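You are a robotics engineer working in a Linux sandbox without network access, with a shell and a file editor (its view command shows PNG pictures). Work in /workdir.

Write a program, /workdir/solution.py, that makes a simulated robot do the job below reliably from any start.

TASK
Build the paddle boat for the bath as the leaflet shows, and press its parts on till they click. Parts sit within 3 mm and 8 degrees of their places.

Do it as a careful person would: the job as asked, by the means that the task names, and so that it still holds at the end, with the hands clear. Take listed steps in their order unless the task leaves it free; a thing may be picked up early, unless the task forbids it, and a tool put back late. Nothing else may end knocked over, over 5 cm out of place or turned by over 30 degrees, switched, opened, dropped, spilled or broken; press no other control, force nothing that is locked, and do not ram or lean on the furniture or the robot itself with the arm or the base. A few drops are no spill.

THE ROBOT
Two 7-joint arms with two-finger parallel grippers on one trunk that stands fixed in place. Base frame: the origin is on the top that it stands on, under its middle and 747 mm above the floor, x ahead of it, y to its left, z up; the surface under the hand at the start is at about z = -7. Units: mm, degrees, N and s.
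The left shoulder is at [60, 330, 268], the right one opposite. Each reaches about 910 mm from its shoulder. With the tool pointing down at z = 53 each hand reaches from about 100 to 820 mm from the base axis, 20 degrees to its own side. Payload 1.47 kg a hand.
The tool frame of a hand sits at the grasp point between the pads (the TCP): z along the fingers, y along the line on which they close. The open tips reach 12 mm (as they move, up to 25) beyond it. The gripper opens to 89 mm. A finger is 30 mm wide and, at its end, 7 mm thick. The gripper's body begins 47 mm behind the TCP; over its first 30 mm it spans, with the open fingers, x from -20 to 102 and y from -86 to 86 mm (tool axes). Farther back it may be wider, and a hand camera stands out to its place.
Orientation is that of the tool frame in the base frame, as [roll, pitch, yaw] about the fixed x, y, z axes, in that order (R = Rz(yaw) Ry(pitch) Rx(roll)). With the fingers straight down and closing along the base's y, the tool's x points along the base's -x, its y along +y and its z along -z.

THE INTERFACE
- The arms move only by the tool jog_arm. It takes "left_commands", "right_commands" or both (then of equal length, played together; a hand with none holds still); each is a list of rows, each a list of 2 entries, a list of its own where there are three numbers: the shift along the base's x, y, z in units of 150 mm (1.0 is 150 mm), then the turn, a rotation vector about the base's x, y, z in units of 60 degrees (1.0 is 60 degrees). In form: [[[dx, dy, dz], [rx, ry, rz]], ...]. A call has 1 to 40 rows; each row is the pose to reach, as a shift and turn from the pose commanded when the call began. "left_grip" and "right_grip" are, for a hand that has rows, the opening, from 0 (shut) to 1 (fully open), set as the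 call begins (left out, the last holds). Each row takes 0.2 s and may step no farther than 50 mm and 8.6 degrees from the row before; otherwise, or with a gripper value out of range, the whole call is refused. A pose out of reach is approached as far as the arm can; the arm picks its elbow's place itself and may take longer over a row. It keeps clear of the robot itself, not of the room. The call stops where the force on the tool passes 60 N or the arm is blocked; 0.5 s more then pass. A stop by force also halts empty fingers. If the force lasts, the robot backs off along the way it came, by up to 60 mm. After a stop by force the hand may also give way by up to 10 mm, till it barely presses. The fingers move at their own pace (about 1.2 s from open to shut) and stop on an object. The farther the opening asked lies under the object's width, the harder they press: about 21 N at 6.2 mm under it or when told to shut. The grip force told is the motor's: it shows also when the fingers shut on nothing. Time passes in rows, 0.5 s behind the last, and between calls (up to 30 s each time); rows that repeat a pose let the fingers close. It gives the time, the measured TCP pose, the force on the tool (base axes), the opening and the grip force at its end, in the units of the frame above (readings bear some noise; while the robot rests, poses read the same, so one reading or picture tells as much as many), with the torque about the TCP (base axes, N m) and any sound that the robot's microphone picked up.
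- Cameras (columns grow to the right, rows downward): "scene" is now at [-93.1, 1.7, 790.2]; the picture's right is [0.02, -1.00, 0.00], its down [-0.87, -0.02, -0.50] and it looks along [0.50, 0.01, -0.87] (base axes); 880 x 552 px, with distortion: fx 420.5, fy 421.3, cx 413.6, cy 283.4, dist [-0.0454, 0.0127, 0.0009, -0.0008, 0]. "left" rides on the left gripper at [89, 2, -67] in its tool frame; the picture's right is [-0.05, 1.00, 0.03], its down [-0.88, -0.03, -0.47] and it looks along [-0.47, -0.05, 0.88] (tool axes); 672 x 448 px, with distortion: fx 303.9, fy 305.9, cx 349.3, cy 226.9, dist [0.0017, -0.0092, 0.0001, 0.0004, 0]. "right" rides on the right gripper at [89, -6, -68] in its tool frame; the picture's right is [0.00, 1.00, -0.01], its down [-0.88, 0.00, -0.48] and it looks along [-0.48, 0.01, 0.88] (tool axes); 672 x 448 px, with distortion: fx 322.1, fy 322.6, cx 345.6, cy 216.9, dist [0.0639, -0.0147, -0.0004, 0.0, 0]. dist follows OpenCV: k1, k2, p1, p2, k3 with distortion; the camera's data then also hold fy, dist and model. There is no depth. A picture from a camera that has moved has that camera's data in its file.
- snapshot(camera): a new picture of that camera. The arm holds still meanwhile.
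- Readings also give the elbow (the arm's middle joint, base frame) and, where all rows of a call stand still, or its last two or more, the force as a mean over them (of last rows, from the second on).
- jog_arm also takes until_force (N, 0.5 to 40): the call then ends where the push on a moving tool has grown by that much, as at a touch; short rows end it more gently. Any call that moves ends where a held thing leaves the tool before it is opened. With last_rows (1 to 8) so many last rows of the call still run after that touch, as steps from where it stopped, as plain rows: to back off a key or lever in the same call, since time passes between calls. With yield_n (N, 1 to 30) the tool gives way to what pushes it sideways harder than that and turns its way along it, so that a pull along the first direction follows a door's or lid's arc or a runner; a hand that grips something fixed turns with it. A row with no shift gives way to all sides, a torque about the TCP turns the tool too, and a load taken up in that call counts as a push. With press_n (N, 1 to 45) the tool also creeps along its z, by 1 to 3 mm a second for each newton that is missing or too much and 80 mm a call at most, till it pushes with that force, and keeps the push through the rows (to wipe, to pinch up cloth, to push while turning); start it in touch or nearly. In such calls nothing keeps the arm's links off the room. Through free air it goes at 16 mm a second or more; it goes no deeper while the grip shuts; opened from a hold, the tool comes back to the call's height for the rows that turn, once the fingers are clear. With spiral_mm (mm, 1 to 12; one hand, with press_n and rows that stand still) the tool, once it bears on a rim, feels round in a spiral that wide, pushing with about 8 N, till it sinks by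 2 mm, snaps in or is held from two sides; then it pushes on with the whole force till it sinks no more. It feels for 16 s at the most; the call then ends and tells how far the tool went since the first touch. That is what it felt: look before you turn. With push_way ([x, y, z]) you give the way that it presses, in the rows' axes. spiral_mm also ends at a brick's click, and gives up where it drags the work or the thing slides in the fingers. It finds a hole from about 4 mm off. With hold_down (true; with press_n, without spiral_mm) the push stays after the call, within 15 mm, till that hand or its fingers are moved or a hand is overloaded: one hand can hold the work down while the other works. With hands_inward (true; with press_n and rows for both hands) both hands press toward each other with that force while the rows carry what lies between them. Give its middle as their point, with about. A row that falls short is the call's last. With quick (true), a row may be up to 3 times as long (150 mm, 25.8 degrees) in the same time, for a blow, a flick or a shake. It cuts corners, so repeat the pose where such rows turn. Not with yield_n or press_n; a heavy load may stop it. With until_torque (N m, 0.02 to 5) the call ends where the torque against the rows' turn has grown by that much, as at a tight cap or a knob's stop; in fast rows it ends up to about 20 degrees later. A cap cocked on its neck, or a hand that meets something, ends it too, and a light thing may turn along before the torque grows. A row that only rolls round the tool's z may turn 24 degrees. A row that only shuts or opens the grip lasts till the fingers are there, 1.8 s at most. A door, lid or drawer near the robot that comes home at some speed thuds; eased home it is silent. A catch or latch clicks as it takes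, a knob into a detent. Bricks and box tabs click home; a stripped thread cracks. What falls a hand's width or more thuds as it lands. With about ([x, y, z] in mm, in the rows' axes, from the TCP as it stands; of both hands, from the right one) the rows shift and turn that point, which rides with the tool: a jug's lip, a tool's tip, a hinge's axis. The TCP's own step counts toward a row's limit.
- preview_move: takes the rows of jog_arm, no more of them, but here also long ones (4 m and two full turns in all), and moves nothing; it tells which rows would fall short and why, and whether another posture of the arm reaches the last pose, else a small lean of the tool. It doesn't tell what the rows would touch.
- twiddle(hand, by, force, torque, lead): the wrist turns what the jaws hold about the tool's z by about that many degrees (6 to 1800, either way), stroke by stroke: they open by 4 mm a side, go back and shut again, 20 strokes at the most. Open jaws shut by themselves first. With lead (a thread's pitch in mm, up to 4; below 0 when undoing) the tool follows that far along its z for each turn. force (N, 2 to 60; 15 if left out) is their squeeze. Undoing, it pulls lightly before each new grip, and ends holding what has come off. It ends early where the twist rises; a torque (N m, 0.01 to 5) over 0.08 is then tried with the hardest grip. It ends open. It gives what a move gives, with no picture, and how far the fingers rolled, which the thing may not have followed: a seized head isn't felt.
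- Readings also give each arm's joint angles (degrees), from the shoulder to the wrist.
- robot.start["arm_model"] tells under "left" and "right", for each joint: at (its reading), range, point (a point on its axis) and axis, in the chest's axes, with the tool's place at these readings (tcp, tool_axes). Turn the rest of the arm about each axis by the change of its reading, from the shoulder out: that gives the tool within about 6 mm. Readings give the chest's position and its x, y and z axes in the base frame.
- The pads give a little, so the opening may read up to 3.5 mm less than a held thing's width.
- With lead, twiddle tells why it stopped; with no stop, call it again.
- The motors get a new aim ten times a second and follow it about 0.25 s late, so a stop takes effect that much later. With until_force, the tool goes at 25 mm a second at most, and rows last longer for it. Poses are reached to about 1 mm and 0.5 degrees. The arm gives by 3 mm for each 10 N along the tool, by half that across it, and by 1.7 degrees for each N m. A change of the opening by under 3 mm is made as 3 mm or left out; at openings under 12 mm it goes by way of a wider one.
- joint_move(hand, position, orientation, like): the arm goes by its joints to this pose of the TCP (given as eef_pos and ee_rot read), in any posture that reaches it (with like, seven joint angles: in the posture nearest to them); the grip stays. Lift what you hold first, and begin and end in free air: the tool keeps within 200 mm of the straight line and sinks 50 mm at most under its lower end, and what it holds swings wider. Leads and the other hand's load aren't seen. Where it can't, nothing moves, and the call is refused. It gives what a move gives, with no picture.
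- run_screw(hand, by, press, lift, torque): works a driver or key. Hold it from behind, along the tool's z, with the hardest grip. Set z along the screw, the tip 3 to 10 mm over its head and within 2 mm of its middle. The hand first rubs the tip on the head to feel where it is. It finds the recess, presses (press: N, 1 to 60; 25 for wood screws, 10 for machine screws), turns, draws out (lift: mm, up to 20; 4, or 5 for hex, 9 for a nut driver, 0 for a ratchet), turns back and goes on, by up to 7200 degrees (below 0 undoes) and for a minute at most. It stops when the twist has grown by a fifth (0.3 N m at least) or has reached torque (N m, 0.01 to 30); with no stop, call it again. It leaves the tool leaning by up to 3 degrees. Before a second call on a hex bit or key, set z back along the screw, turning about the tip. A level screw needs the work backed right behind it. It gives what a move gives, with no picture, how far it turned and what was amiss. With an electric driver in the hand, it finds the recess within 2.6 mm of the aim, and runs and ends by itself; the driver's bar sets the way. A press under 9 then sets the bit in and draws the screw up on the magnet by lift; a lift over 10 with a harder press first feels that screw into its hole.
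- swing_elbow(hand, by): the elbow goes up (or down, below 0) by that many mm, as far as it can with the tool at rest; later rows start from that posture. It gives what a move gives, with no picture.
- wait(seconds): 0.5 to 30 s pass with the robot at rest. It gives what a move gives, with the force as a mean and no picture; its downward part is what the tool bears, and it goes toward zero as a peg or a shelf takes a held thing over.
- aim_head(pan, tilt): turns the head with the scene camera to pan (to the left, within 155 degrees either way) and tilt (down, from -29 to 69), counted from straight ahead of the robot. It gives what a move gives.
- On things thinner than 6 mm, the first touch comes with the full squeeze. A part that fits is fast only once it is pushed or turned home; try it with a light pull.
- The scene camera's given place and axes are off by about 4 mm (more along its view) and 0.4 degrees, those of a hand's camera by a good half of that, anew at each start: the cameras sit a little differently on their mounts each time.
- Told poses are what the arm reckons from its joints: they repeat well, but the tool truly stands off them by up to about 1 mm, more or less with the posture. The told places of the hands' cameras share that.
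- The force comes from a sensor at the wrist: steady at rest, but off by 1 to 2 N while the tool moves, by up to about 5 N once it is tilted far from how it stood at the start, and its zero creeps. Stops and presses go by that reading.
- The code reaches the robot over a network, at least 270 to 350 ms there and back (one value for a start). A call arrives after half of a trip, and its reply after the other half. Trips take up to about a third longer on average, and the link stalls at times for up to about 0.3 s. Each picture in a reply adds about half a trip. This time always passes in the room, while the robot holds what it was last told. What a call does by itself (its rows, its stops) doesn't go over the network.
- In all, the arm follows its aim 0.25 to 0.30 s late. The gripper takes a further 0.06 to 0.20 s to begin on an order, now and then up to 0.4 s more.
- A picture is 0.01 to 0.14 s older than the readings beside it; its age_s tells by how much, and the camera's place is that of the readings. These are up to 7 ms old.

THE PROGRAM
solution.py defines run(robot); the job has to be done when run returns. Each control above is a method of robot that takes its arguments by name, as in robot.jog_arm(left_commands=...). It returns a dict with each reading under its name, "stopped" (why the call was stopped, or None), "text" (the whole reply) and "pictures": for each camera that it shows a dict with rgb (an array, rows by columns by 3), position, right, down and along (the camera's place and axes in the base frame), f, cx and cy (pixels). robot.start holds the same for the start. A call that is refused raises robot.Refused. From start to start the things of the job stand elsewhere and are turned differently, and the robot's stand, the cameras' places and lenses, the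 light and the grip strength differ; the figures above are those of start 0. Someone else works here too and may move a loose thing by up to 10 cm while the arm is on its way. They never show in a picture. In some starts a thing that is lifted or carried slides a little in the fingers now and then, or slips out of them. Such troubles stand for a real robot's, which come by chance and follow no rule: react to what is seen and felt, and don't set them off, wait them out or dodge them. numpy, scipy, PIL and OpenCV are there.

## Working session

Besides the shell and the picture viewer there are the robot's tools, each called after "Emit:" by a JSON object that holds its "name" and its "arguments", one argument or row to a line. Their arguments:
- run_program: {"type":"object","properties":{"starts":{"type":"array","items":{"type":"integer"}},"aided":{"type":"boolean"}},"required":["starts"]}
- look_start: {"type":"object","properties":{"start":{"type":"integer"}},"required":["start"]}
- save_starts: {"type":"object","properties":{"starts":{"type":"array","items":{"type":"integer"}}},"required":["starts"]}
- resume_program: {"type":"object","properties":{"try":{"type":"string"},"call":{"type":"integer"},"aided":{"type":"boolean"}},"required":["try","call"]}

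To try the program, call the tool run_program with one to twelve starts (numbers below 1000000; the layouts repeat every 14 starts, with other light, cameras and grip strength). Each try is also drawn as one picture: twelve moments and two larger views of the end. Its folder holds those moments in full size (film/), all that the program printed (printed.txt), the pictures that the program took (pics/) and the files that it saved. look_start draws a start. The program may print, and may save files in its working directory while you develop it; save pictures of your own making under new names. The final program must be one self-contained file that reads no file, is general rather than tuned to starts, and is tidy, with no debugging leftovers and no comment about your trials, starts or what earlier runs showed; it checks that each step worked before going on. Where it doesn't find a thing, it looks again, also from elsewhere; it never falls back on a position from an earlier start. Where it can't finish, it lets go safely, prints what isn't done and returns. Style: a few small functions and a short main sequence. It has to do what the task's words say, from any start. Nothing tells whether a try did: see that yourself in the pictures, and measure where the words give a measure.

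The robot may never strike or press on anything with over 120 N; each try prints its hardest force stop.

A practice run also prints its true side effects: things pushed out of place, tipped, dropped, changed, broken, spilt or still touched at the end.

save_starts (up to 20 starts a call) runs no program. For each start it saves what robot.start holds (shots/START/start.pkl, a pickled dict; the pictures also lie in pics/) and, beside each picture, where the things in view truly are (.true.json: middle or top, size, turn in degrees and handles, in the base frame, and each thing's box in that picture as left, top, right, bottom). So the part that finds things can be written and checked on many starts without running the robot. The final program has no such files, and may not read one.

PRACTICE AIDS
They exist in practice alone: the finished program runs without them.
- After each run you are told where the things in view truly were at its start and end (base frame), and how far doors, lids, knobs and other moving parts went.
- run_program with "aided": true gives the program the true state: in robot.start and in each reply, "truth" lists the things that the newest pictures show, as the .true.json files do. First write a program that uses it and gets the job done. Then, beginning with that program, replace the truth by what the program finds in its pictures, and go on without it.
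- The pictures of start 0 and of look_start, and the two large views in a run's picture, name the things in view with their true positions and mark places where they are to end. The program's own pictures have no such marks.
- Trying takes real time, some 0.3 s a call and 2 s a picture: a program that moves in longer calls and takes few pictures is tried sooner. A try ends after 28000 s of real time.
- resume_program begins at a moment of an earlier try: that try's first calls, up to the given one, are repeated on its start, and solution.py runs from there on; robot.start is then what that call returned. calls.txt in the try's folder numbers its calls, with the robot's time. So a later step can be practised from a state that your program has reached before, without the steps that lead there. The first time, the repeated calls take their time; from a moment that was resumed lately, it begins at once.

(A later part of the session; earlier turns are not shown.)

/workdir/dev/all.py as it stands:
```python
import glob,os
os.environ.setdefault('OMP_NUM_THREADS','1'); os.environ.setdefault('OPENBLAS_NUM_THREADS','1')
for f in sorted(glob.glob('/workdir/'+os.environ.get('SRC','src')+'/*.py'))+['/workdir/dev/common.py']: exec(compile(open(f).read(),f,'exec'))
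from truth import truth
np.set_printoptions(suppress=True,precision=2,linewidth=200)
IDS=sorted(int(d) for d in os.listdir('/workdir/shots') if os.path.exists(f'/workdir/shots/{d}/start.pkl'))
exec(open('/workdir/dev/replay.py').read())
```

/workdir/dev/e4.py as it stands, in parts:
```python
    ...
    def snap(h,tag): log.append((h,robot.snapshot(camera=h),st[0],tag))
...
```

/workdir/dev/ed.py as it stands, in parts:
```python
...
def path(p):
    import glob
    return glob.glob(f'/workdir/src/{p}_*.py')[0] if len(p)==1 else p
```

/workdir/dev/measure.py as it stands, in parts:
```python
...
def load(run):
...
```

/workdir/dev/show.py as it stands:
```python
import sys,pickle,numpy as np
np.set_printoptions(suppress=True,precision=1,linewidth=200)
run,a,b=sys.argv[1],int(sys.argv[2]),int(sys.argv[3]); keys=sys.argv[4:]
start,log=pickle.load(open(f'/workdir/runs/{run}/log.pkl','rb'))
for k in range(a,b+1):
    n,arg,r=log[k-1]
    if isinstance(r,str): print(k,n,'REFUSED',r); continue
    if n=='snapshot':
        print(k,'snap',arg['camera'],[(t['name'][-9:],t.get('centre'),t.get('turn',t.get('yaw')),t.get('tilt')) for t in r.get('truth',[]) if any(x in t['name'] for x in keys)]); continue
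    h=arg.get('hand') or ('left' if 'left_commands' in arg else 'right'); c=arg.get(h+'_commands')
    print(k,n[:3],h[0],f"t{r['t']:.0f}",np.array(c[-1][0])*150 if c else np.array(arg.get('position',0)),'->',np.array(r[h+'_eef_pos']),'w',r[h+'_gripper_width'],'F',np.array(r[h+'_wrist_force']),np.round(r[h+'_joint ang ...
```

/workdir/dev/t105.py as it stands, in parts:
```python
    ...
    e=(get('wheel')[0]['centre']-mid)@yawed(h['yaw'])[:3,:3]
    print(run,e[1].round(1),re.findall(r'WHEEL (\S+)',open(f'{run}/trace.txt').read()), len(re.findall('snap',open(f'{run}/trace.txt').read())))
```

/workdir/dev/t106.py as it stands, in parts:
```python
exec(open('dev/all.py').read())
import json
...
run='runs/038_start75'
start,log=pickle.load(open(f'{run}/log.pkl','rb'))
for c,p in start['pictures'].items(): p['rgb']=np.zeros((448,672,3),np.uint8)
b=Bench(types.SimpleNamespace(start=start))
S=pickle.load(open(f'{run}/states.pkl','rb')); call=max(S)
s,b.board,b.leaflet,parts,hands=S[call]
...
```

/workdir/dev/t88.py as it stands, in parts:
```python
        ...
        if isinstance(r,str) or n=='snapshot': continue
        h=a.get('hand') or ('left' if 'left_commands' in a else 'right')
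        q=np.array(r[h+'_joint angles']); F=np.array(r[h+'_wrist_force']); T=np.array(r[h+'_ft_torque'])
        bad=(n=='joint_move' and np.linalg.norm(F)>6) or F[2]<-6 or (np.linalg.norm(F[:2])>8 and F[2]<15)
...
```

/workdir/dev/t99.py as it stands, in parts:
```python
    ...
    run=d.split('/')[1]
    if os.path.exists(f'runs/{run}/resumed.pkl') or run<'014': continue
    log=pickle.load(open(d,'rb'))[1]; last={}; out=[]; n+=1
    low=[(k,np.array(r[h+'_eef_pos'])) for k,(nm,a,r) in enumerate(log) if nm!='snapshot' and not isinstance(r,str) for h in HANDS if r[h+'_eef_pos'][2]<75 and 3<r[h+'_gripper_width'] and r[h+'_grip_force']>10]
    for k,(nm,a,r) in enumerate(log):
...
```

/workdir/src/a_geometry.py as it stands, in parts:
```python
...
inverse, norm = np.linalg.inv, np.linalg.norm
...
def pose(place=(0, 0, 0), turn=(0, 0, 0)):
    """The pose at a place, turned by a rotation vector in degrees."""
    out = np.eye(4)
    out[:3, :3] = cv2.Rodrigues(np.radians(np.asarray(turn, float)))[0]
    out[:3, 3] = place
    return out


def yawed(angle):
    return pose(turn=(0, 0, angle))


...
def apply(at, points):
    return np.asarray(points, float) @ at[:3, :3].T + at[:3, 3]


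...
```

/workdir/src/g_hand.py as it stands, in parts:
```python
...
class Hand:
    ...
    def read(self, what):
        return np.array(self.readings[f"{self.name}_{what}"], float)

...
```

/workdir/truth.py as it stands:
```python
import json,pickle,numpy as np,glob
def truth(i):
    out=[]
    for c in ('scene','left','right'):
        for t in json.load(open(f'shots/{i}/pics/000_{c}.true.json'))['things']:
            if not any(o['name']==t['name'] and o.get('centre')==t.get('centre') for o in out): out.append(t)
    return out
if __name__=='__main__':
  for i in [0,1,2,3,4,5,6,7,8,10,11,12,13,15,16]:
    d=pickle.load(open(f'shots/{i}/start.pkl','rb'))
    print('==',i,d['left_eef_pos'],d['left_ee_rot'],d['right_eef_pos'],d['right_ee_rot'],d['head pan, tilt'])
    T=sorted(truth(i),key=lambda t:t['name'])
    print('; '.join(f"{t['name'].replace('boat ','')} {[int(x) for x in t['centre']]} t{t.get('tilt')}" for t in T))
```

```bash
cd /workdir; awk '$1>=225 && $1<=312' runs/041_start108/trace.txt | cut -c1-190; echo ......; awk '$1>=400 && $1<=456' runs/041_start108/trace.txt | cut -c1-190
```

```text
225      jog l [  0.2  -0.5 -48.4] [-0.2  0.   0.2] -> [272.6 145.7 106.3] F [-0.2  0.3  0.4] 43.7  
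226    follow_held wheel 0.70 [-0.1  0.   0.1] [-0.  0. -0.] err [-0.4 -1.1  0.3] lean 0/0
226    fit_boat 0.61 [61, 61, 61] [-0.2  0.1  0. ] [0. 0. 0.] err [-0.5 -0.6  1. ] lean 0/0
226    aim [272.1 145.8  80. ] True
228      jog l [  0.6  -0.3 -19.4] [ 0.   0.2 -0. ] -> [272.4 145.1  79.2] F [-0.1  0.4  0.3] 43.7  
233    fit_boat 0.57 [57, 57, 57] [0.2 0.1 0. ] [0. 0. 0.] err [-0.3 -0.5  1. ] lean 0/0
233    check_seated wheel 0.70 [ 0.1 -0.8  0.7] [0. 0. 0.] err [-0.9 -0.9  1.6] lean 0/0
233 CHECKPOINT clip
238    fit_boat 0.56 [56, 55, 56] [ 0.8 -0.1  0. ] [ 0.   0.  -0.3] err [ 0.5 -0.6  1. ] lean 0/0
238    WHEEL -0.5 err [-0.4 -0.4 -0.3] lean 0/0
243 TAKE clip right cost 32 (7,6) lean 0/0 w 26.6 [227.3  86.2  12.7] L0 -> [243.5 162.5  44.8] L0 t 483.8
248    grip_part clip 0.84 [0.3 0.9 0. ] [0. 0. 0.] err [0.5 1.1 0.7] lean 0/0
257    follow_held clip 0.79 [-0.2  0.   0.2] [-0. -0.  0.] err [0.1 0.6 1.2] lean 0/0
257    fit_boat 0.66 [66, 66, 66] [-0.2  0.9  0. ] [0.  0.  0.3] err [0.3 0.3 1. ] lean 0/0
261      jog l [-0. -0. -8.] [0 0 0] -> [369.  316.   64.5] F [-0.4  0.6  1.1] 0.0  stopped in row 6 (left hand): the force 
262      jog l [ 0.  0. -2.] [0. 0. 0.] -> [369.6 315.9  64.5] F [-1.4  0.6  4.9] 0.0  
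263      jog l [-2.   0.3 -3.2] [-0.2  0.1  0.3] -> [369.6 316.   64.5] F [-0.5  0.6 10.6] 0.0  
264      jog l [-3.1  0.3 -5.1] [-0.5  0.8 -0.5] -> [369.8 316.2  64.4] F [-0.6 -1.  20.4] 0.0  
265      jog r [  0.2   0.6 -58.6] [-0.1 -0.2  0.2] -> [236.3 167.3  95.5] F [-0.1  0.3  0.4] 27.0  
266    follow_held clip 0.73 [-0.1 -0.   0.1] [ 0. -0. -0.] err [0.2 0.5 0.3] lean 0/0
266    fit_boat 0.56 [56, 54, 56] [0.5 0.2 0. ] [ 0.   0.  -0.2] err [0.8 0.5 1. ] lean 0/0
266    aim [237.1 167.3  80.1] True
268      jog r [-0.5 -0.1 -9.1] [0.1 0.3 0. ] -> [236.9 167.2  80.8] F [-0.2  0.3  1.4] 27.0  stopped in row 7 (right hand): the force
269    follow_held clip 0.63 [-0.   0.   0.2] [0. 0. 0.] err [0.7 0.3 1.2] lean 0/0
269    fit_boat 0.57 [57, 57, 57] [-0.1  0.   0. ] [0.  0.  0.1] err [0.7 0.5 1. ] lean 0/0
269    astray [ 0.3  0.  -0.6] True
270      jog r [ 0.  0. -2.] [0. 0. 0.] -> [237.3 167.7  80.8] F [-0.2 -0.1  3.8] 27.0  
271      jog r [-1.  -1.5 -3.2] [-0.2  0.1 -0. ] -> [237.6 167.6  80.5] F [0.  0.3 7.7] 27.0  
272      jog r [-2.4 -2.2 -5.1] [-0.3 -0.  -0. ] -> [236.4 167.4  80.4] F [ 1.6  1.  13.6] 27.0  
279    fit_boat 0.68 [68, 68, 68] [-0.3 -0.1  0. ] [ 0.   0.  -0.1] err [0.4 0.4 1. ] lean 0/0
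279    HOME
283      jog r [-0. -0. -8.] [0 0 0] -> [243.5 164.3  89.8] F [0.3 0.3 1.2] 0.0  stopped in row 3 (right hand): the force
284      jog r [ 0.  0. -2.] [0. 0. 0.] -> [243.5 163.9  89.7] F [0.  0.3 3.6] 0.0  
285      jog r [-0.1  1.  -3.2] [-0.2  0.1  0. ] -> [244.4 166.   89.7] F [ 0.5 -0.3  7.6] 0.0  
286      jog r [-1.8 -2.5 -5.1] [-0.3 -0.   0. ] -> [243.9 165.9  89.1] F [ 1.6 -0.4 14. ] 0.0  
287      jog r [-1.7 -3.9 -7. ] [-0.   1.   0.2] -> [243.5 164.5  88.9] F [ 1.   0.3 22.9] 0.0  
288      jog r [-1.3 -2.4 -7. ] [-0.6  0.1  0.3] -> [243.9 165.3  88.3] F [ 1.8  0.8 32.4] 0.0  
289      jog r [-1.7 -3.4 -7. ] [-0.3  0.5  0. ] -> [243.8 165.   88. ] F [ 1.9  0.8 41.9] 0.0  
290      jog r [-1.5 -3.3 -7. ] [-0.6  0.4 -0.2] -> [243.2 164.3  87.9] F [ 1.1  1.  50.2] 0.0  
291      jog r [-0.2 -1.1 -3.2] [-0.  -0.  -0.1] -> [243.7 165.1  89.3] F [0.3 0.  4.4] 0.0  stopped in row 1 (right hand): the arm w
298      jog r [-0. -0. -8.] [0 0 0] -> [243.9 164.3  89.7] F [-0.7  0.7  3.6] 0.0  stopped in row 5 (right hand): the force
299      jog r [ 0.  0. -2.] [0. 0. 0.] -> [243.9 164.1  89.2] F [-0.4  0.7  4.8] 0.0  
300      jog r [ 0.1  0.5 -3.2] [ 0.3 -0.5  1. ] -> [244.7 166.   87.9] F [0.  0.6 7.9] 0.0  
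301      jog r [-1.3 -2.9 -5.1] [0.3 1.1 0. ] -> [244.4 165.   87.9] F [ 0.6  0.3 14.9] 0.0  
302      jog r [-1.3 -2.9 -7. ] [-0.8  0.3 -0.1] -> [244.4 165.2  87.4] F [ 1.3  0.5 24.4] 0.0  
303      jog r [-1.3 -3.4 -7. ] [-0.7  0.4 -0.2] -> [244.2 164.5  86.9] F [ 0.5  1.5 32.3] 0.0  
304      jog r [-1.2 -2.6 -7. ] [-0.3  0.1 -0.3] -> [244.5 165.4  86.4] F [ 1.5  2.4 41.4] 0.0  
305      jog r [-1.4 -3.6 -7. ] [-0.8  0.6 -0.3] -> [243.7 164.5  86.3] F [ 1.2  2.3 50.4] 0.0  
306      jog r [-0.6 -2.7 -7. ] [-0.5  0.5  0. ] -> [245.1 166.7  87.3] F [0.1 0.3 4.5] 0.0  stopped in row 1 (right hand): the arm w
309 FAILED the clip doesn't click ['mount', 'fit_on', 'press_home']
......
403    follow_held clip 0.80 [-0.3  0.   0.9] [ 0.  0. -0.] err [ 0.3 -0.   0.9] lean 1/1
403    fit_boat 0.66 [66, 66, 66] [ 0.  -0.4  0. ] [0.  0.  0.1] err [0.8 0.3 1. ] lean 0/0
407      jog l [-0. -0. -8.] [0 0 0] -> [370.2 315.9  64.5] F [-0.2  0.1  1. ] 0.0  stopped in row 6 (left hand): the force 
408      jog l [ 0.  0. -2.] [0. 0. 0.] -> [370.4 316.2  64.5] F [-0.2  1.8  5. ] 0.0  
409      jog l [-0.5 -0.1 -3.2] [-0.2  0.1 -0. ] -> [370.9 316.3  64.4] F [-2.5 -0.2 12.6] 0.0  
410      jog l [-2.1 -0.8 -3.4] [ 0.1 -0.1 -0. ] -> [371.1 316.2  64.3] F [-0.7  3.2 16.9] 0.0  
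411      jog r [  0.7  -0.8 -57.7] [ 0.2  0.4 -0.1] -> [311.4 124.7  93.9] F [-0.1  0.5  0.4] 27.0  
412    follow_held clip 0.74 [0. 0. 0.] [0. 0. 0.] err [ 0.1 -0.1  1. ] lean 0/0
412    fit_boat 0.63 [62, 62, 63] [0.9 0.1 0. ] [ 0.   0.  -0.1] err [0.7 0.5 1. ] lean 0/0
412    aim [311.8 125.1  77.8] True
414      jog r [ 0.5  0.4 -8.3] [-0.1  0.  -0.1] -> [311.6 125.3  78.6] F [-0.3  0.4  0.4] 27.0  
415    follow_held clip 0.67 [-0.1 -0.  -0. ] [-0. -0. -0.] err [-0.3 -0.1  0.2] lean 0/0
415    fit_boat 0.60 [60, 60, 60] [ 0.1 -0.1  0. ] [ 0.  0. -0.] err [0.9 0.3 1. ] lean 0/0
415    astray [ 0.3 -0.4 -0.9] True
416      jog r [ 0.  0. -2.] [0. 0. 0.] -> [311.7 125.6  78.2] F [-0.8 -0.5  3.5] 27.0  
417      jog r [-0.5 -1.1 -3.2] [-0.1 -0.2 -0.3] -> [311.5 125.6  78.2] F [-1.9 -1.9  8.9] 27.0  
418      jog r [-0.4 -1.5 -2.6] [-0.   0.2  0.3] -> [311.6 125.4  78.1] F [-0.6  1.4  9.6] 27.0  
425    fit_boat 0.55 [55, 55, 55] [ 0.1 -0.4  0. ] [ 0.   0.  -0.1] err [ 0.9 -0.1  1. ] lean 0/0
425    HOME
429      jog r [-0. -0. -8.] [0 0 0] -> [302.2 131.6  89.8] F [-0.1  0.5  1.1] 0.0  stopped in row 3 (right hand): the force
430      jog r [ 0.  0. -2.] [0. 0. 0.] -> [302.3 131.2  89.7] F [-0.7  1.   3.4] 0.0  
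431      jog r [-0.5  1.2 -3.2] [-0.6  0.   0. ] -> [302.8 132.7  89.7] F [ 1.  -0.5  7.6] 0.0  
432      jog r [-1.3 -1.3 -5.1] [-0.2  0.3  0.2] -> [303.2 133.3  89.4] F [ 1.5 -0.5 14.2] 0.0  
433      jog r [-2.5 -3.1 -7. ] [-0.5  0.6 -0.2] -> [302.6 132.2  88.4] F [ 1.9 -0.6 22.7] 0.0  
434      jog r [-1.9 -2.3 -7. ] [-0.6 -0.4 -0. ] -> [302.8 132.8  88.2] F [ 3.2 -0.5 32.2] 0.0  
435      jog r [-1.9 -3.3 -7. ] [-0.7  0.1  0.3] -> [302.9 133.1  87.9] F [ 3.5 -0.6 41.7] 0.0  
436      jog r [-2. -4. -7.] [-1.   0.2  0.2] -> [301.9 131.5  87.6] F [ 3.2 -1.1 51. ] 0.0  
437      jog r [ 0.2 -1.  -2.4] [ 0.2 -0.2  0. ] -> [302.1 132.   87.5] F [ 3.3 -0.5 53.4] 0.0  
444      jog r [-0. -0. -8.] [0 0 0] -> [302.  130.3  89.9] F [0.2 0.1 1.5] 0.0  stopped in row 4 (right hand): the force
445      jog r [ 0.  0. -2.] [0. 0. 0.] -> [302.2 130.6  89.9] F [-0.1  0.   3.8] 0.0  
446      jog r [-0.6 -0.8 -3.2] [-0.4  0.3  0. ] -> [302.2 130.7  89.8] F [-0.4 -0.1  7.6] 0.0  
447      jog r [-1.2 -1.7 -5.1] [-0.2  0.3  0. ] -> [302.6 130.7  89.3] F [ 0.5 -1.  14.3] 0.0  
448      jog r [-2.2 -2.6 -7. ] [-0.2 -0.1  0.2] -> [302.  129.7  88.7] F [ 0.6 -1.8 23.9] 0.0  
449      jog r [-1.5 -1.6 -7. ] [-0.7 -0.2  0.2] -> [302.4 131.1  88.6] F [ 1.2 -1.9 33.2] 0.0  
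450      jog r [-1.9 -3.4 -7. ] [-0.9  0.3 -0.1] -> [302.  130.8  88.1] F [ 2.6 -2.7 43.4] 0.0  
451      jog r [-1.2 -3.4 -7. ] [-0.4  0.1  0.2] -> [301.7 130.3  87.7] F [ 0.1 -2.4 52. ] 0.0  
452      jog r [-1.  -2.5 -5.8] [-0.3  0.  -0.1] -> [301.7 130.8  89. ] F [-0.3  0.   4.9] 0.0  stopped in row 1 (right hand): the force
455 FAILED the clip doesn't click ['mount', 'fit_on', 'press_home']
```

```bash
cd /workdir && grep -n "flag" runs/041_start117/trace.txt | cut -c1-200 | head -50; awk '$1<=200' runs/041_start117/trace.txt | grep "TAKE\|CHECK" | cut -c1-200
```

```text
335:807 CHECKPOINT flag
336:812    settle flag 0.13 [-0.8 -0.8 -0.1] [-1.  -0.  -0.8] err [ 5.6 -1.1  4.1] lean 85/115
338:812 TAKE flag left cost 186 (18,6) lean 39/39 w 24.6 [190.7 367.4   8.8] L106 -> [317.9 516.9  20.1] L106 t 1702.8
339:814    grip_part flag 0.60 [-0.9 -0.3  0. ] [-0. -0. -0.] err [-0.1 -0.8 -1.2] lean 106/115
343:829 CHECKPOINT flag
344:841    settle flag 0.36 [-1.5 -0.3 -0.5] [-8.6  3.6 10.7] err [2.9 1.9 0.1] lean 109/110
346:841 TAKE flag left cost 232 (32,0) lean 39/39 w 27.1 [183.5 364.    6.6] L111 -> [357.7 441.6  21.6] L111 t 1767.4
347:844    grip_part flag 0.70 [0.3 1.3 0. ] [0. 0. 0.] err [0.8 1.3 0.6] lean 111/110
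351:859 CHECKPOINT flag
352:875    settle flag 0.18 [-0.9 -1.   0.1] [ 1.7  4.7 -7.4] err [9.7 3.  3.6] lean 106/90
354:875 FAILED no way to take the flag ['__enter__', 'holding', 'grip_part']
356:879 CHECKPOINT flag
358:897 FAILED no way to take the flag ['__enter__', 'holding', 'grip_part']
360:901 CHECKPOINT flag
362:919 FAILED no way to take the flag ['__enter__', 'holding', 'grip_part']
364:923 CHECKPOINT flag
366:940 TAKE flag left cost 255 (90,0) lean 40/40 w 24.6 [174.3 361.8   4.8] L91 -> [359.4 438.5  14. ] L91 t 2002.3
367:943    grip_part flag 0.80 [-0.1  0.6  0. ] [ 0. -0. -0.] err [0.2 1.3 0.8] lean 91/90
370:957 CHECKPOINT flag
372:975 FAILED no way to take the flag ['__enter__', 'holding', 'grip_part']
374:979 CHECKPOINT flag
376:997 FAILED no way to take the flag ['__enter__', 'holding', 'grip_part']
378:1001 CHECKPOINT flag
380:1019 FAILED no way to take the flag ['__enter__', 'holding', 'grip_part']
381:1019 FAILED no way to take the flag ['<module>', 'go', 'run', 'persist']
67 CHECKPOINT hull
71 TAKE clip right cost 40 (0,0) lean 0/0 w 16.4 [366.4  29.2  12.3] L0 -> [474.7  43.5   4.6] L0 t 165.2
94 TAKE duck left cost 112 (0,1) lean 1/1 w 25.4 [433.9 135.5  18. ] L99 -> [262.4 646.3  20.3] L99 t 211.0
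119 TAKE mast left cost 52 (6,4) lean 35/60 w 12.5 [331.1 169.3  13.3] L95 -> [359.5 573.5   4.6] L0 t 280.9
136 TAKE hull right cost 9 (3,0) lean 10/10 w 27.9 [263.3 387.7  28.2] L0 -> [371.8 110.7   4.6] L0 t 317.0
171 CHECKPOINT ballast
177 TAKE ballast left cost 11 (0,2) lean 0/0 w 25.2 [505.3 451.9  21.5] L0 -> [372.1 110.9  28. ] L0 t 402.0
198 CHECKPOINT cabin
```

```bash
cd /workdir && python3 - <<'E'
import pickle,glob,os
for run in ['runs/041_start117','runs/038_start75','runs/033_start61']:
    start,log=pickle.load(open(run+'/log.pkl','rb'))
    last=None; print(run)
    for k,(n,a,r) in enumerate(log,1):
        if n=='snapshot':
            for t in r.get('truth',[]):
                if 'flag' in t['name']:
                    cur=(t.get('centre'),t.get('yaw'),t.get('tilt'))
                    if cur!=last: print('  ',k,'(prev seen',prev if last else None,')',cur)
                    last=cur; prev=k
E
grep "flag" runs/038_start75/trace.txt | head; python3 dev/show.py 041_start117 136 150 hull flag; python3 dev/show.py 041_start117 814 822 flag
```

```text
runs/041_start117
   8 (prev seen None ) ([196.0, 367.0, 13.0], -110.0, 90)
   587 (prev seen 578 ) ([190.0, 368.0, 10.0], -134.0, 115)
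   826 (prev seen 814 ) ([183.0, 364.0, 6.0], -115.0, 110)
   856 (prev seen 844 ) ([174.0, 361.0, 4.0], -101.0, 90)
runs/038_start75
   8 (prev seen None ) ([196.0, 367.0, 13.0], -110.0, 90)
   1025 (prev seen 1017 ) ([367.0, 455.0, 88.0], -171.0, 90)
   1033 (prev seen 1025 ) ([366.0, 455.0, 13.0], -171.0, 90)
   1046 (prev seen 1037 ) ([208.0, 77.0, 233.0], -26.0, 2)
   1064 (prev seen 1046 ) ([201.0, 65.0, 17.0], -30.0, 0)
   1078 (prev seen 1069 ) ([404.0, 204.0, 199.0], 75.0, 1)
   1080 (prev seen 1078 ) ([404.0, 204.0, 147.0], 75.0, 0)
   1085 (prev seen 1080 ) ([403.0, 205.0, 128.0], 75.0, 0)
   1095 (prev seen 1085 ) ([404.0, 205.0, 128.0], 75.0, 0)
   1108 (prev seen 1095 ) ([404.0, 205.0, 126.0], 75.0, 0)
runs/033_start61
   8 (prev seen None ) ([196.0, 367.0, 13.0], -110.0, 90)
   892 (prev seen 884 ) ([365.0, 457.0, 89.0], -170.0, 90)
   900 (prev seen 892 ) ([367.0, 456.0, 13.0], -172.0, 90)
   913 (prev seen 904 ) ([209.0, 77.0, 233.0], -29.0, 1)
   931 (prev seen 913 ) ([201.0, 65.0, 17.0], -30.0, 0)
   945 (prev seen 936 ) ([401.0, 197.0, 200.0], 75.0, 0)
   947 (prev seen 945 ) ([400.0, 197.0, 145.0], 75.0, 0)
   950 (prev seen 947 ) ([400.0, 197.0, 128.0], 75.0, 0)
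   974 (prev seen 960 ) ([400.0, 197.0, 126.0], 76.0, 0)
66    settle flag 0.76 [1.  0.2 2.5] [ 1.4 -3.2  0.6] err [ 0.1  0.9 -0.2] lean 88/90
1011 CHECKPOINT flag
1015 TAKE flag left cost 168 (10,1) lean 40/40 w 24.6 [196.1 367.6  13.7] L91 -> [357.6 441.1  14.1] L91 t 2252.1
1017    grip_part flag 0.76 [-0.2  0.2  0. ] [-0.  0.  0.] err [-0.1  0.8  0.7] lean 91/90
1025    follow_held flag 0.76 [ 0.4 -0.1 -0.1] [-0.  -0.  -0.1] err [1.1 0.1 0.4] lean 91/90
1035 TAKE flag left cost 0 (10,3) lean 4/90 w 24.6 [366.4 454.8  14.8] L89 -> [219.4  72.8 220.7] L0 t 2302.4
1037    grip_part flag 0.82 [-0.4  0.4  0. ] [0. 0. 0.] err [-0.   0.2  1.8] lean 89/90
1046    follow_held flag 0.86 [-0.1 -0.   0.4] [-0.  -0.   1.4] err [0.9 0.9 0.4] lean 2/2
1067 TAKE flag right cost 9 (0,1) lean 0/0 w 16.2 [200.9  65.4  18. ] L0 -> [406.7 215.3 113.5] L0 t 2367.1
1069    grip_part flag 0.78 [ 0.6 -0.1  0. ] [0. 0. 0.] err [0.5 0.3 1. ] lean 0/0
136 jog l t317 [0. 0. 0.] -> [343.1 592.2 121.2] w 88.5 F [-1.2 -0.1  0.9]    
137 joi l t322 [370.7 590.5 359.1] -> [370.4 590.4 359.8] w 88.5 F [-0.3 -0.2 -0.1]    
138 joi r t325 [ 627.6 -107.2  301.3] -> [ 627.9 -105.3  301.3] w 88.8 F [-0.2  0.2 -0.4]    
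139 joi r t327 [288.5 377.3 128.8] -> [289.6 378.1 128.7] w 88.8 F [0.4 0.3 0.2]    
140 snap right [('boat hull', [263.0, 388.0, 28.0], 75.0, 0), ('boat flag', [196.0, 367.0, 13.0], -110.0, 90)]
141 jog r t330 [0. 0. 0.] -> [288.8 377.5 129.7] w 43.5 F [ 0.1  0.1 -0.1]    
142 jog r t334 [ -0.2  -0.2 -75.9] -> [288.3 377.2  52.8] w 43.5 F [ 0.2  0.5 -0.1]    
143 jog r t335 [0.3 0.1 1. ] -> [288.8 376.9  53.8] w 43.5 F [ 0.3  0.5 -0.1]    
144 jog r t337 [0. 0. 0.] -> [288.7 377.   53.8] w 27.5 F [ 0.  -0.2  0.1]    
145 jog r t338 [-0.  -0.   0.1] -> [288.7 377.1  53.8] w 27.5 F [-0.1  0.9 -0.4]    
146 jog r t340 [ 0.  0. 75.] -> [287.7 376.9 128.9] w 27.5 F [ 0.1  0.5 -2.5]    
147 joi r t342 [309.4 282.6 127.3] -> [309.3 283.1 126.9] w 27.5 F [ 0.2  0.6 -2.5]    
148 joi r t344 [397.  100.1 128.8] -> [396.5  99.8 129.6] w 27.5 F [ 0.3  0.2 -2.5]    
149 snap right [('boat hull', [371.0, 111.0, 104.0], 75.0, 1), ('boat flag', [196.0, 367.0, 13.0], -110.0, 90)]
150 jog r t349 [  0.6   0.3 -76.5] -> [397.2 101.3  53.8] w 27.5 F [0.2 0.9 1.7]    
814 snap left [('boat flag', [190.0, 368.0, 10.0], -134.0, 115)]
815 jog l t1715 [0. 0. 0.] -> [191.9 396.5 148.4] w 40.5 F [-0.7 -0.7  0.2]    
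816 jog l t1719 [ -0.8  -0.2 -75.4] -> [191.4 396.2  73. ] w 40.5 F [-0.6 -0.5  0.6]    
817 jog l t1722 [-10.6 -26.1 -35.1] -> [180.9 369.9  37.4] w 40.5 F [-0.8 -0.5  0.4]    
818 jog l t1724 [0. 0. 0.] -> [184.6 374.   42.2] w 0.0 F [ 4.   1.1 11.5]    
819 jog l t1726 [0. 0. 0.] -> [184.3 373.9  42.1] w 40.0 F [-0.7 -0.6  0.2]    
820 jog l t1728 [ 9.9 26.3 35.2] -> [190.2 396.2  73.8] w 40.0 F [-0.8 -0.5  0.2]    
821 jog l t1729 [ 0.  0. 75.] -> [190.5 396.2 147.9] w 40.0 F [-0.7 -0.5  0.1]    
822 jog l t1731 [0. 0. 0.] -> [190.3 395.9 148. ] w 88.8 F [-0.8 -0.7  0.2]    
```

```bash
cd /workdir && cat > dev/t108.py <<'E'
exec(open('dev/all.py').read())
import re
for run in sys.argv[1:]:
    if not os.path.exists(f'{run}/log.pkl') or os.path.exists(f'{run}/resumed.pkl'): continue
    start,log=pickle.load(open(f'{run}/log.pkl','rb')); S=pickle.load(open(f'{run}/states.pkl','rb')); sc=S[max(S)][0]
    L=open(f'{run}/trace.txt').read().split('\n'); name=None
    for i,l in enumerate(L):
        if 'CHECKPOINT' in l: name=l.split()[-1]
        if 'HOME' in l and name=='clip':
            k=int(l.split()[0]); T=log[k-1][2]['truth']; h=[t for t in T if 'hull' in t['name']][0]
            H=pose(h['centre'])@yawed(h['yaw'])
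            seq=[]; fx=None
            for n,a,r in log[k:k+32]:
                if n=='snapshot': break
                if n!='jog_arm' or isinstance(r,str): continue
                hd='left' if 'left_commands' in a else 'right'
                if fx is None: fx=hd
                if hd==fx: seq.append((r[hd+'_eef_pos'],r[hd+'_wrist_force'][2],r.get('heard'),r[hd+'_ee_rot'][2]))
            first=next(s for s in seq if s[1]>3); snap=[j for j,s in enumerate(seq) if s[2]]
            c=min([t for t in T if 'clip' in t['name']],key=lambda t:norm(np.subtract(t['centre'],first[0])[:2]))
            w=[t for t in T if 'paddle' in t['name']]
            rel=apply(inverse(H),c['centre']); rel[:2]-=np.array([-112.6,33.6*np.sign(rel[1])])*sc
            print(run[5:],k,f'sc {sc:.3f} side {np.sign(apply(inverse(H),c["centre"])[1]):+.0f}','clip',rel.round(1),'yaw',(c['yaw']-h['yaw']+90)%180-90,'tilt',c.get('tilt'),'wheel',w and (apply(inverse(H),w[0]['centre'])-[-112.6*sc,0,0]).round(1),'tool',((np.subtract(first[0],c['centre']))@H[:3,:3]).round(1),round((first[3]-h['yaw']+90)%180-90),'SNAP %.0f-%.0f dz %.1f'%(seq[snap[0]-1][1],seq[snap[0]][1],seq[snap[0]][0][2]-first[0][2]) if snap else 'none %.0f'%max(s[1] for s in seq))
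E
python3 dev/t108.py runs/041_start* runs/038_start* runs/037_start66 runs/037_start126
```

```text
041_start108 279 sc 0.987 side +1 clip [-0.2 -0.4 26. ] yaw 0.0 tilt 0 wheel [ 0.1 -1.7 11. ] tool [ 1.5 -0.  36.8] -90 none 50
041_start108 367 sc 0.987 side +1 clip [-0.7  0.5 26. ] yaw -1.0 tilt 0 wheel [-0.   0.5 11. ] tool [ 1.2 -0.  31.5] 0 SNAP 14-23 dz -1.6
041_start108 425 sc 0.987 side -1 clip [ 1.1 -0.3 25. ] yaw 0.0 tilt 0 wheel [ 0.5 -0.4 11. ] tool [-0.1  0.  37.7] 90 none 53
041_start108 510 sc 0.987 side -1 clip [ 0.7 -0.5 26. ] yaw 0.0 tilt 0 wheel [ 0.8 -0.9 11. ] tool [-2.3  0.4 36.8] -90 none 59
041_start108 594 sc 0.987 side -1 clip [ 0.5  0.6 25. ] yaw 0.0 tilt 0 wheel [ 0.6 -0.6 11. ] tool [ 0.5 -0.  37.9] 90 none 49
041_start108 678 sc 0.987 side -1 clip [-0.3  0.1 26. ] yaw -1.0 tilt 0 wheel [ 0.6 -0.6 11. ] tool [ 1.4 -0.9 31.5] -30 SNAP 11-21 dz -1.4
041_start117 297 sc 1.024 side +1 clip [-0.3 -1.8 27. ] yaw 0.0 tilt 0 wheel [ 0.7 -1.6 12. ] tool [-0.3  0.2 32. ] 1 SNAP 32-43 dz -2.7
041_start117 355 sc 1.024 side -1 clip [ 0.2  0.1 27. ] yaw 1.0 tilt 0 wheel [ 1.1 -0.2 12. ] tool [ 0.  -1.  31.6] 0 SNAP 27-36 dz -2.4
041_start122 276 sc 0.983 side +1 clip [-1.1  0.6 26. ] yaw 0.0 tilt 0 wheel [-0.4  0.5 11. ] tool [ 0.1  2.6 31.1] 0 SNAP 24-34 dz -2.3
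041_start122 334 sc 0.983 side -1 clip [-0.6 -0.1 26. ] yaw 0.0 tilt 0 wheel [ 0.1 -0.4 11. ] tool [-2.2 -2.3 30.9] 30 SNAP 16-24 dz -1.8
038_start71 339 sc 1.065 side +1 clip [ -1.6  72.7 -16. ] yaw 77.0 tilt 90 wheel [ 0.8  0.2 11. ] tool [  1.8 -70.8  64.4] 0 none 38
038_start71 466 sc 1.065 side +1 clip [ 1.  -0.8 27. ] yaw 1.0 tilt 0 wheel [ 1.2 -2.7 11. ] tool [-0.9  0.8 31.9] 0 SNAP 9-16 dz -1.6
038_start71 522 sc 1.065 side -1 clip [ 0.2  0.5 27. ] yaw -1.0 tilt 0 wheel [ 1.   0.4 11. ] tool [-1.2  2.2 32.1] -1 SNAP 18-27 dz -2.4
038_start72 247 sc 0.933 side +1 clip [-0.2  0.8 24. ] yaw 0.0 tilt 0 wheel [-0.6 -0.1 10. ] tool [ 1.1  0.4 31.2] 0 SNAP 15-24 dz -2.5
038_start72 329 sc 0.933 side -1 clip [ 0.3  0.2 24. ] yaw -1.0 tilt 0 wheel [ 0.7 -0.8 10. ] tool [ 0.1 -4.5 31.1] -1 SNAP 20-28 dz -3.2
038_start73 324 sc 0.968 side +1 clip [-0.  -0.5 25. ] yaw 1.0 tilt 0 wheel [ 1. -2. 11.] tool [ 0.   2.7 31.8] 0 SNAP 28-38 dz -3.4
038_start73 384 sc 0.968 side -1 clip [-0.6  0.4 25. ] yaw 0.0 tilt 0 wheel [-0.1 -3.1 11. ] tool [-0.2 -1.5 32. ] 0 SNAP 10-17 dz -2.1
038_start74 259 sc 1.037 side +1 clip [ 0.8  0.2 27. ] yaw -1.0 tilt 0 wheel [-0.2  0.  11. ] tool [ 0.1  0.3 31.8] 0 SNAP 17-27 dz -2.3
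038_start74 344 sc 1.037 side -1 clip [ 0.8 -0.2 27. ] yaw 0.0 tilt 0 wheel [-0.2  0.  11. ] tool [ 0.1  0.1 31.9] 0 SNAP 24-31 dz -2.7
038_start75 309 sc 1.024 side +1 clip [ 0.7 -0.9 27. ] yaw 0.0 tilt 0 wheel [ 0.5 -0.7 12. ] tool [ 0.9 -0.2 32. ] 0 SNAP 9-17 dz -1.7
038_start76 405 sc 0.985 side +1 clip [-0.1 -0.1 26. ] yaw 0.0 tilt 0 wheel [ 0.9 -1.  11. ] tool [ 1.1 -2.8 31.7] 1 SNAP 10-16 dz -1.7
038_start78 290 sc 1.069 side +1 clip [ 0.7  0.5 27. ] yaw 0.0 tilt 0 wheel [ 0.7  0.  11. ] tool [-0.  -1.4 32.6] 0 SNAP 18-30 dz -2.4
038_start80 298 sc 0.983 side +1 clip [-0.   0.4 26. ] yaw 0.0 tilt 0 wheel [ 0.   0.8 11. ] tool [-0.  -0.3 31.1] 0 SNAP 9-17 dz -1.6
038_start81 280 sc 1.026 side +1 clip [ 0.8  0.8 26. ] yaw -2.0 tilt 0 wheel [ 0.6  0.6 11. ] tool [ 0.4 -0.3 31.9] -1 SNAP 37-49 dz -2.7
038_start81 342 sc 1.026 side -1 clip [ 0.5  0.3 26. ] yaw 0.0 tilt 0 wheel [ 0.6  0.6 11. ] tool [-2.4 -4.2 32.1] 0 SNAP 26-37 dz -3.0
038_start82 259 sc 1.031 side +1 clip [ 0.1  0.4 26. ] yaw 0.0 tilt 0 wheel [ 0.1  1.  11. ] tool [-0.4 -0.6 32.2] 0 SNAP 22-30 dz -2.9
038_start82 345 sc 1.031 side -1 clip [ 0.1 -0.4 26. ] yaw 0.0 tilt 0 wheel [ 0.1  0.  11. ] tool [ 0.1 -0.3 32.1] 0 SNAP 13-21 dz -1.3
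038_start97 282 sc 1.073 side +1 clip [ 0.4  0.1 27. ] yaw 0.0 tilt 0 wheel [ 0.8 -0.9 12. ] tool [ 0.4 -0.2 32.3] 0 SNAP 27-39 dz -2.7
038_start97 370 sc 1.073 side -1 clip [ 0.1  0.1 27. ] yaw 0.0 tilt 0 wheel [ 0.8 -0.9 12. ] tool [-0.2 -0.4 32.6] 0 SNAP 17-27 dz -2.1
037_start66 354 sc 0.989 side +1 clip [-0.   0.1 26. ] yaw 0.0 tilt 0 wheel [-0.4  0.1 11. ] tool [ 0.5  0.  31.4] 0 SNAP 30-42 dz -2.7
037_start66 412 sc 0.989 side -1 clip [ 0.4 -0.6 26. ] yaw 0.0 tilt 0 wheel [-0.4  0.1 11. ] tool [ 0.5 -0.9 31.5] 0 SNAP 29-37 dz -3.0
037_start126 456 sc 1.049 side +1 clip [-0.3 -0.4 27. ] yaw -1.0 tilt 0 wheel [ 0.3 -0.1 11. ] tool [-0.2 -1.1 31.9] 0 SNAP 31-40 dz -2.7
037_start126 533 sc 1.049 side -1 clip [ 0.3 -0.7 27. ] yaw 0.0 tilt 0 wheel [ 0.3 -0.1 11. ] tool [ 0.1 -2.2 32.1] 0 SNAP 19-26 dz -2.6
```

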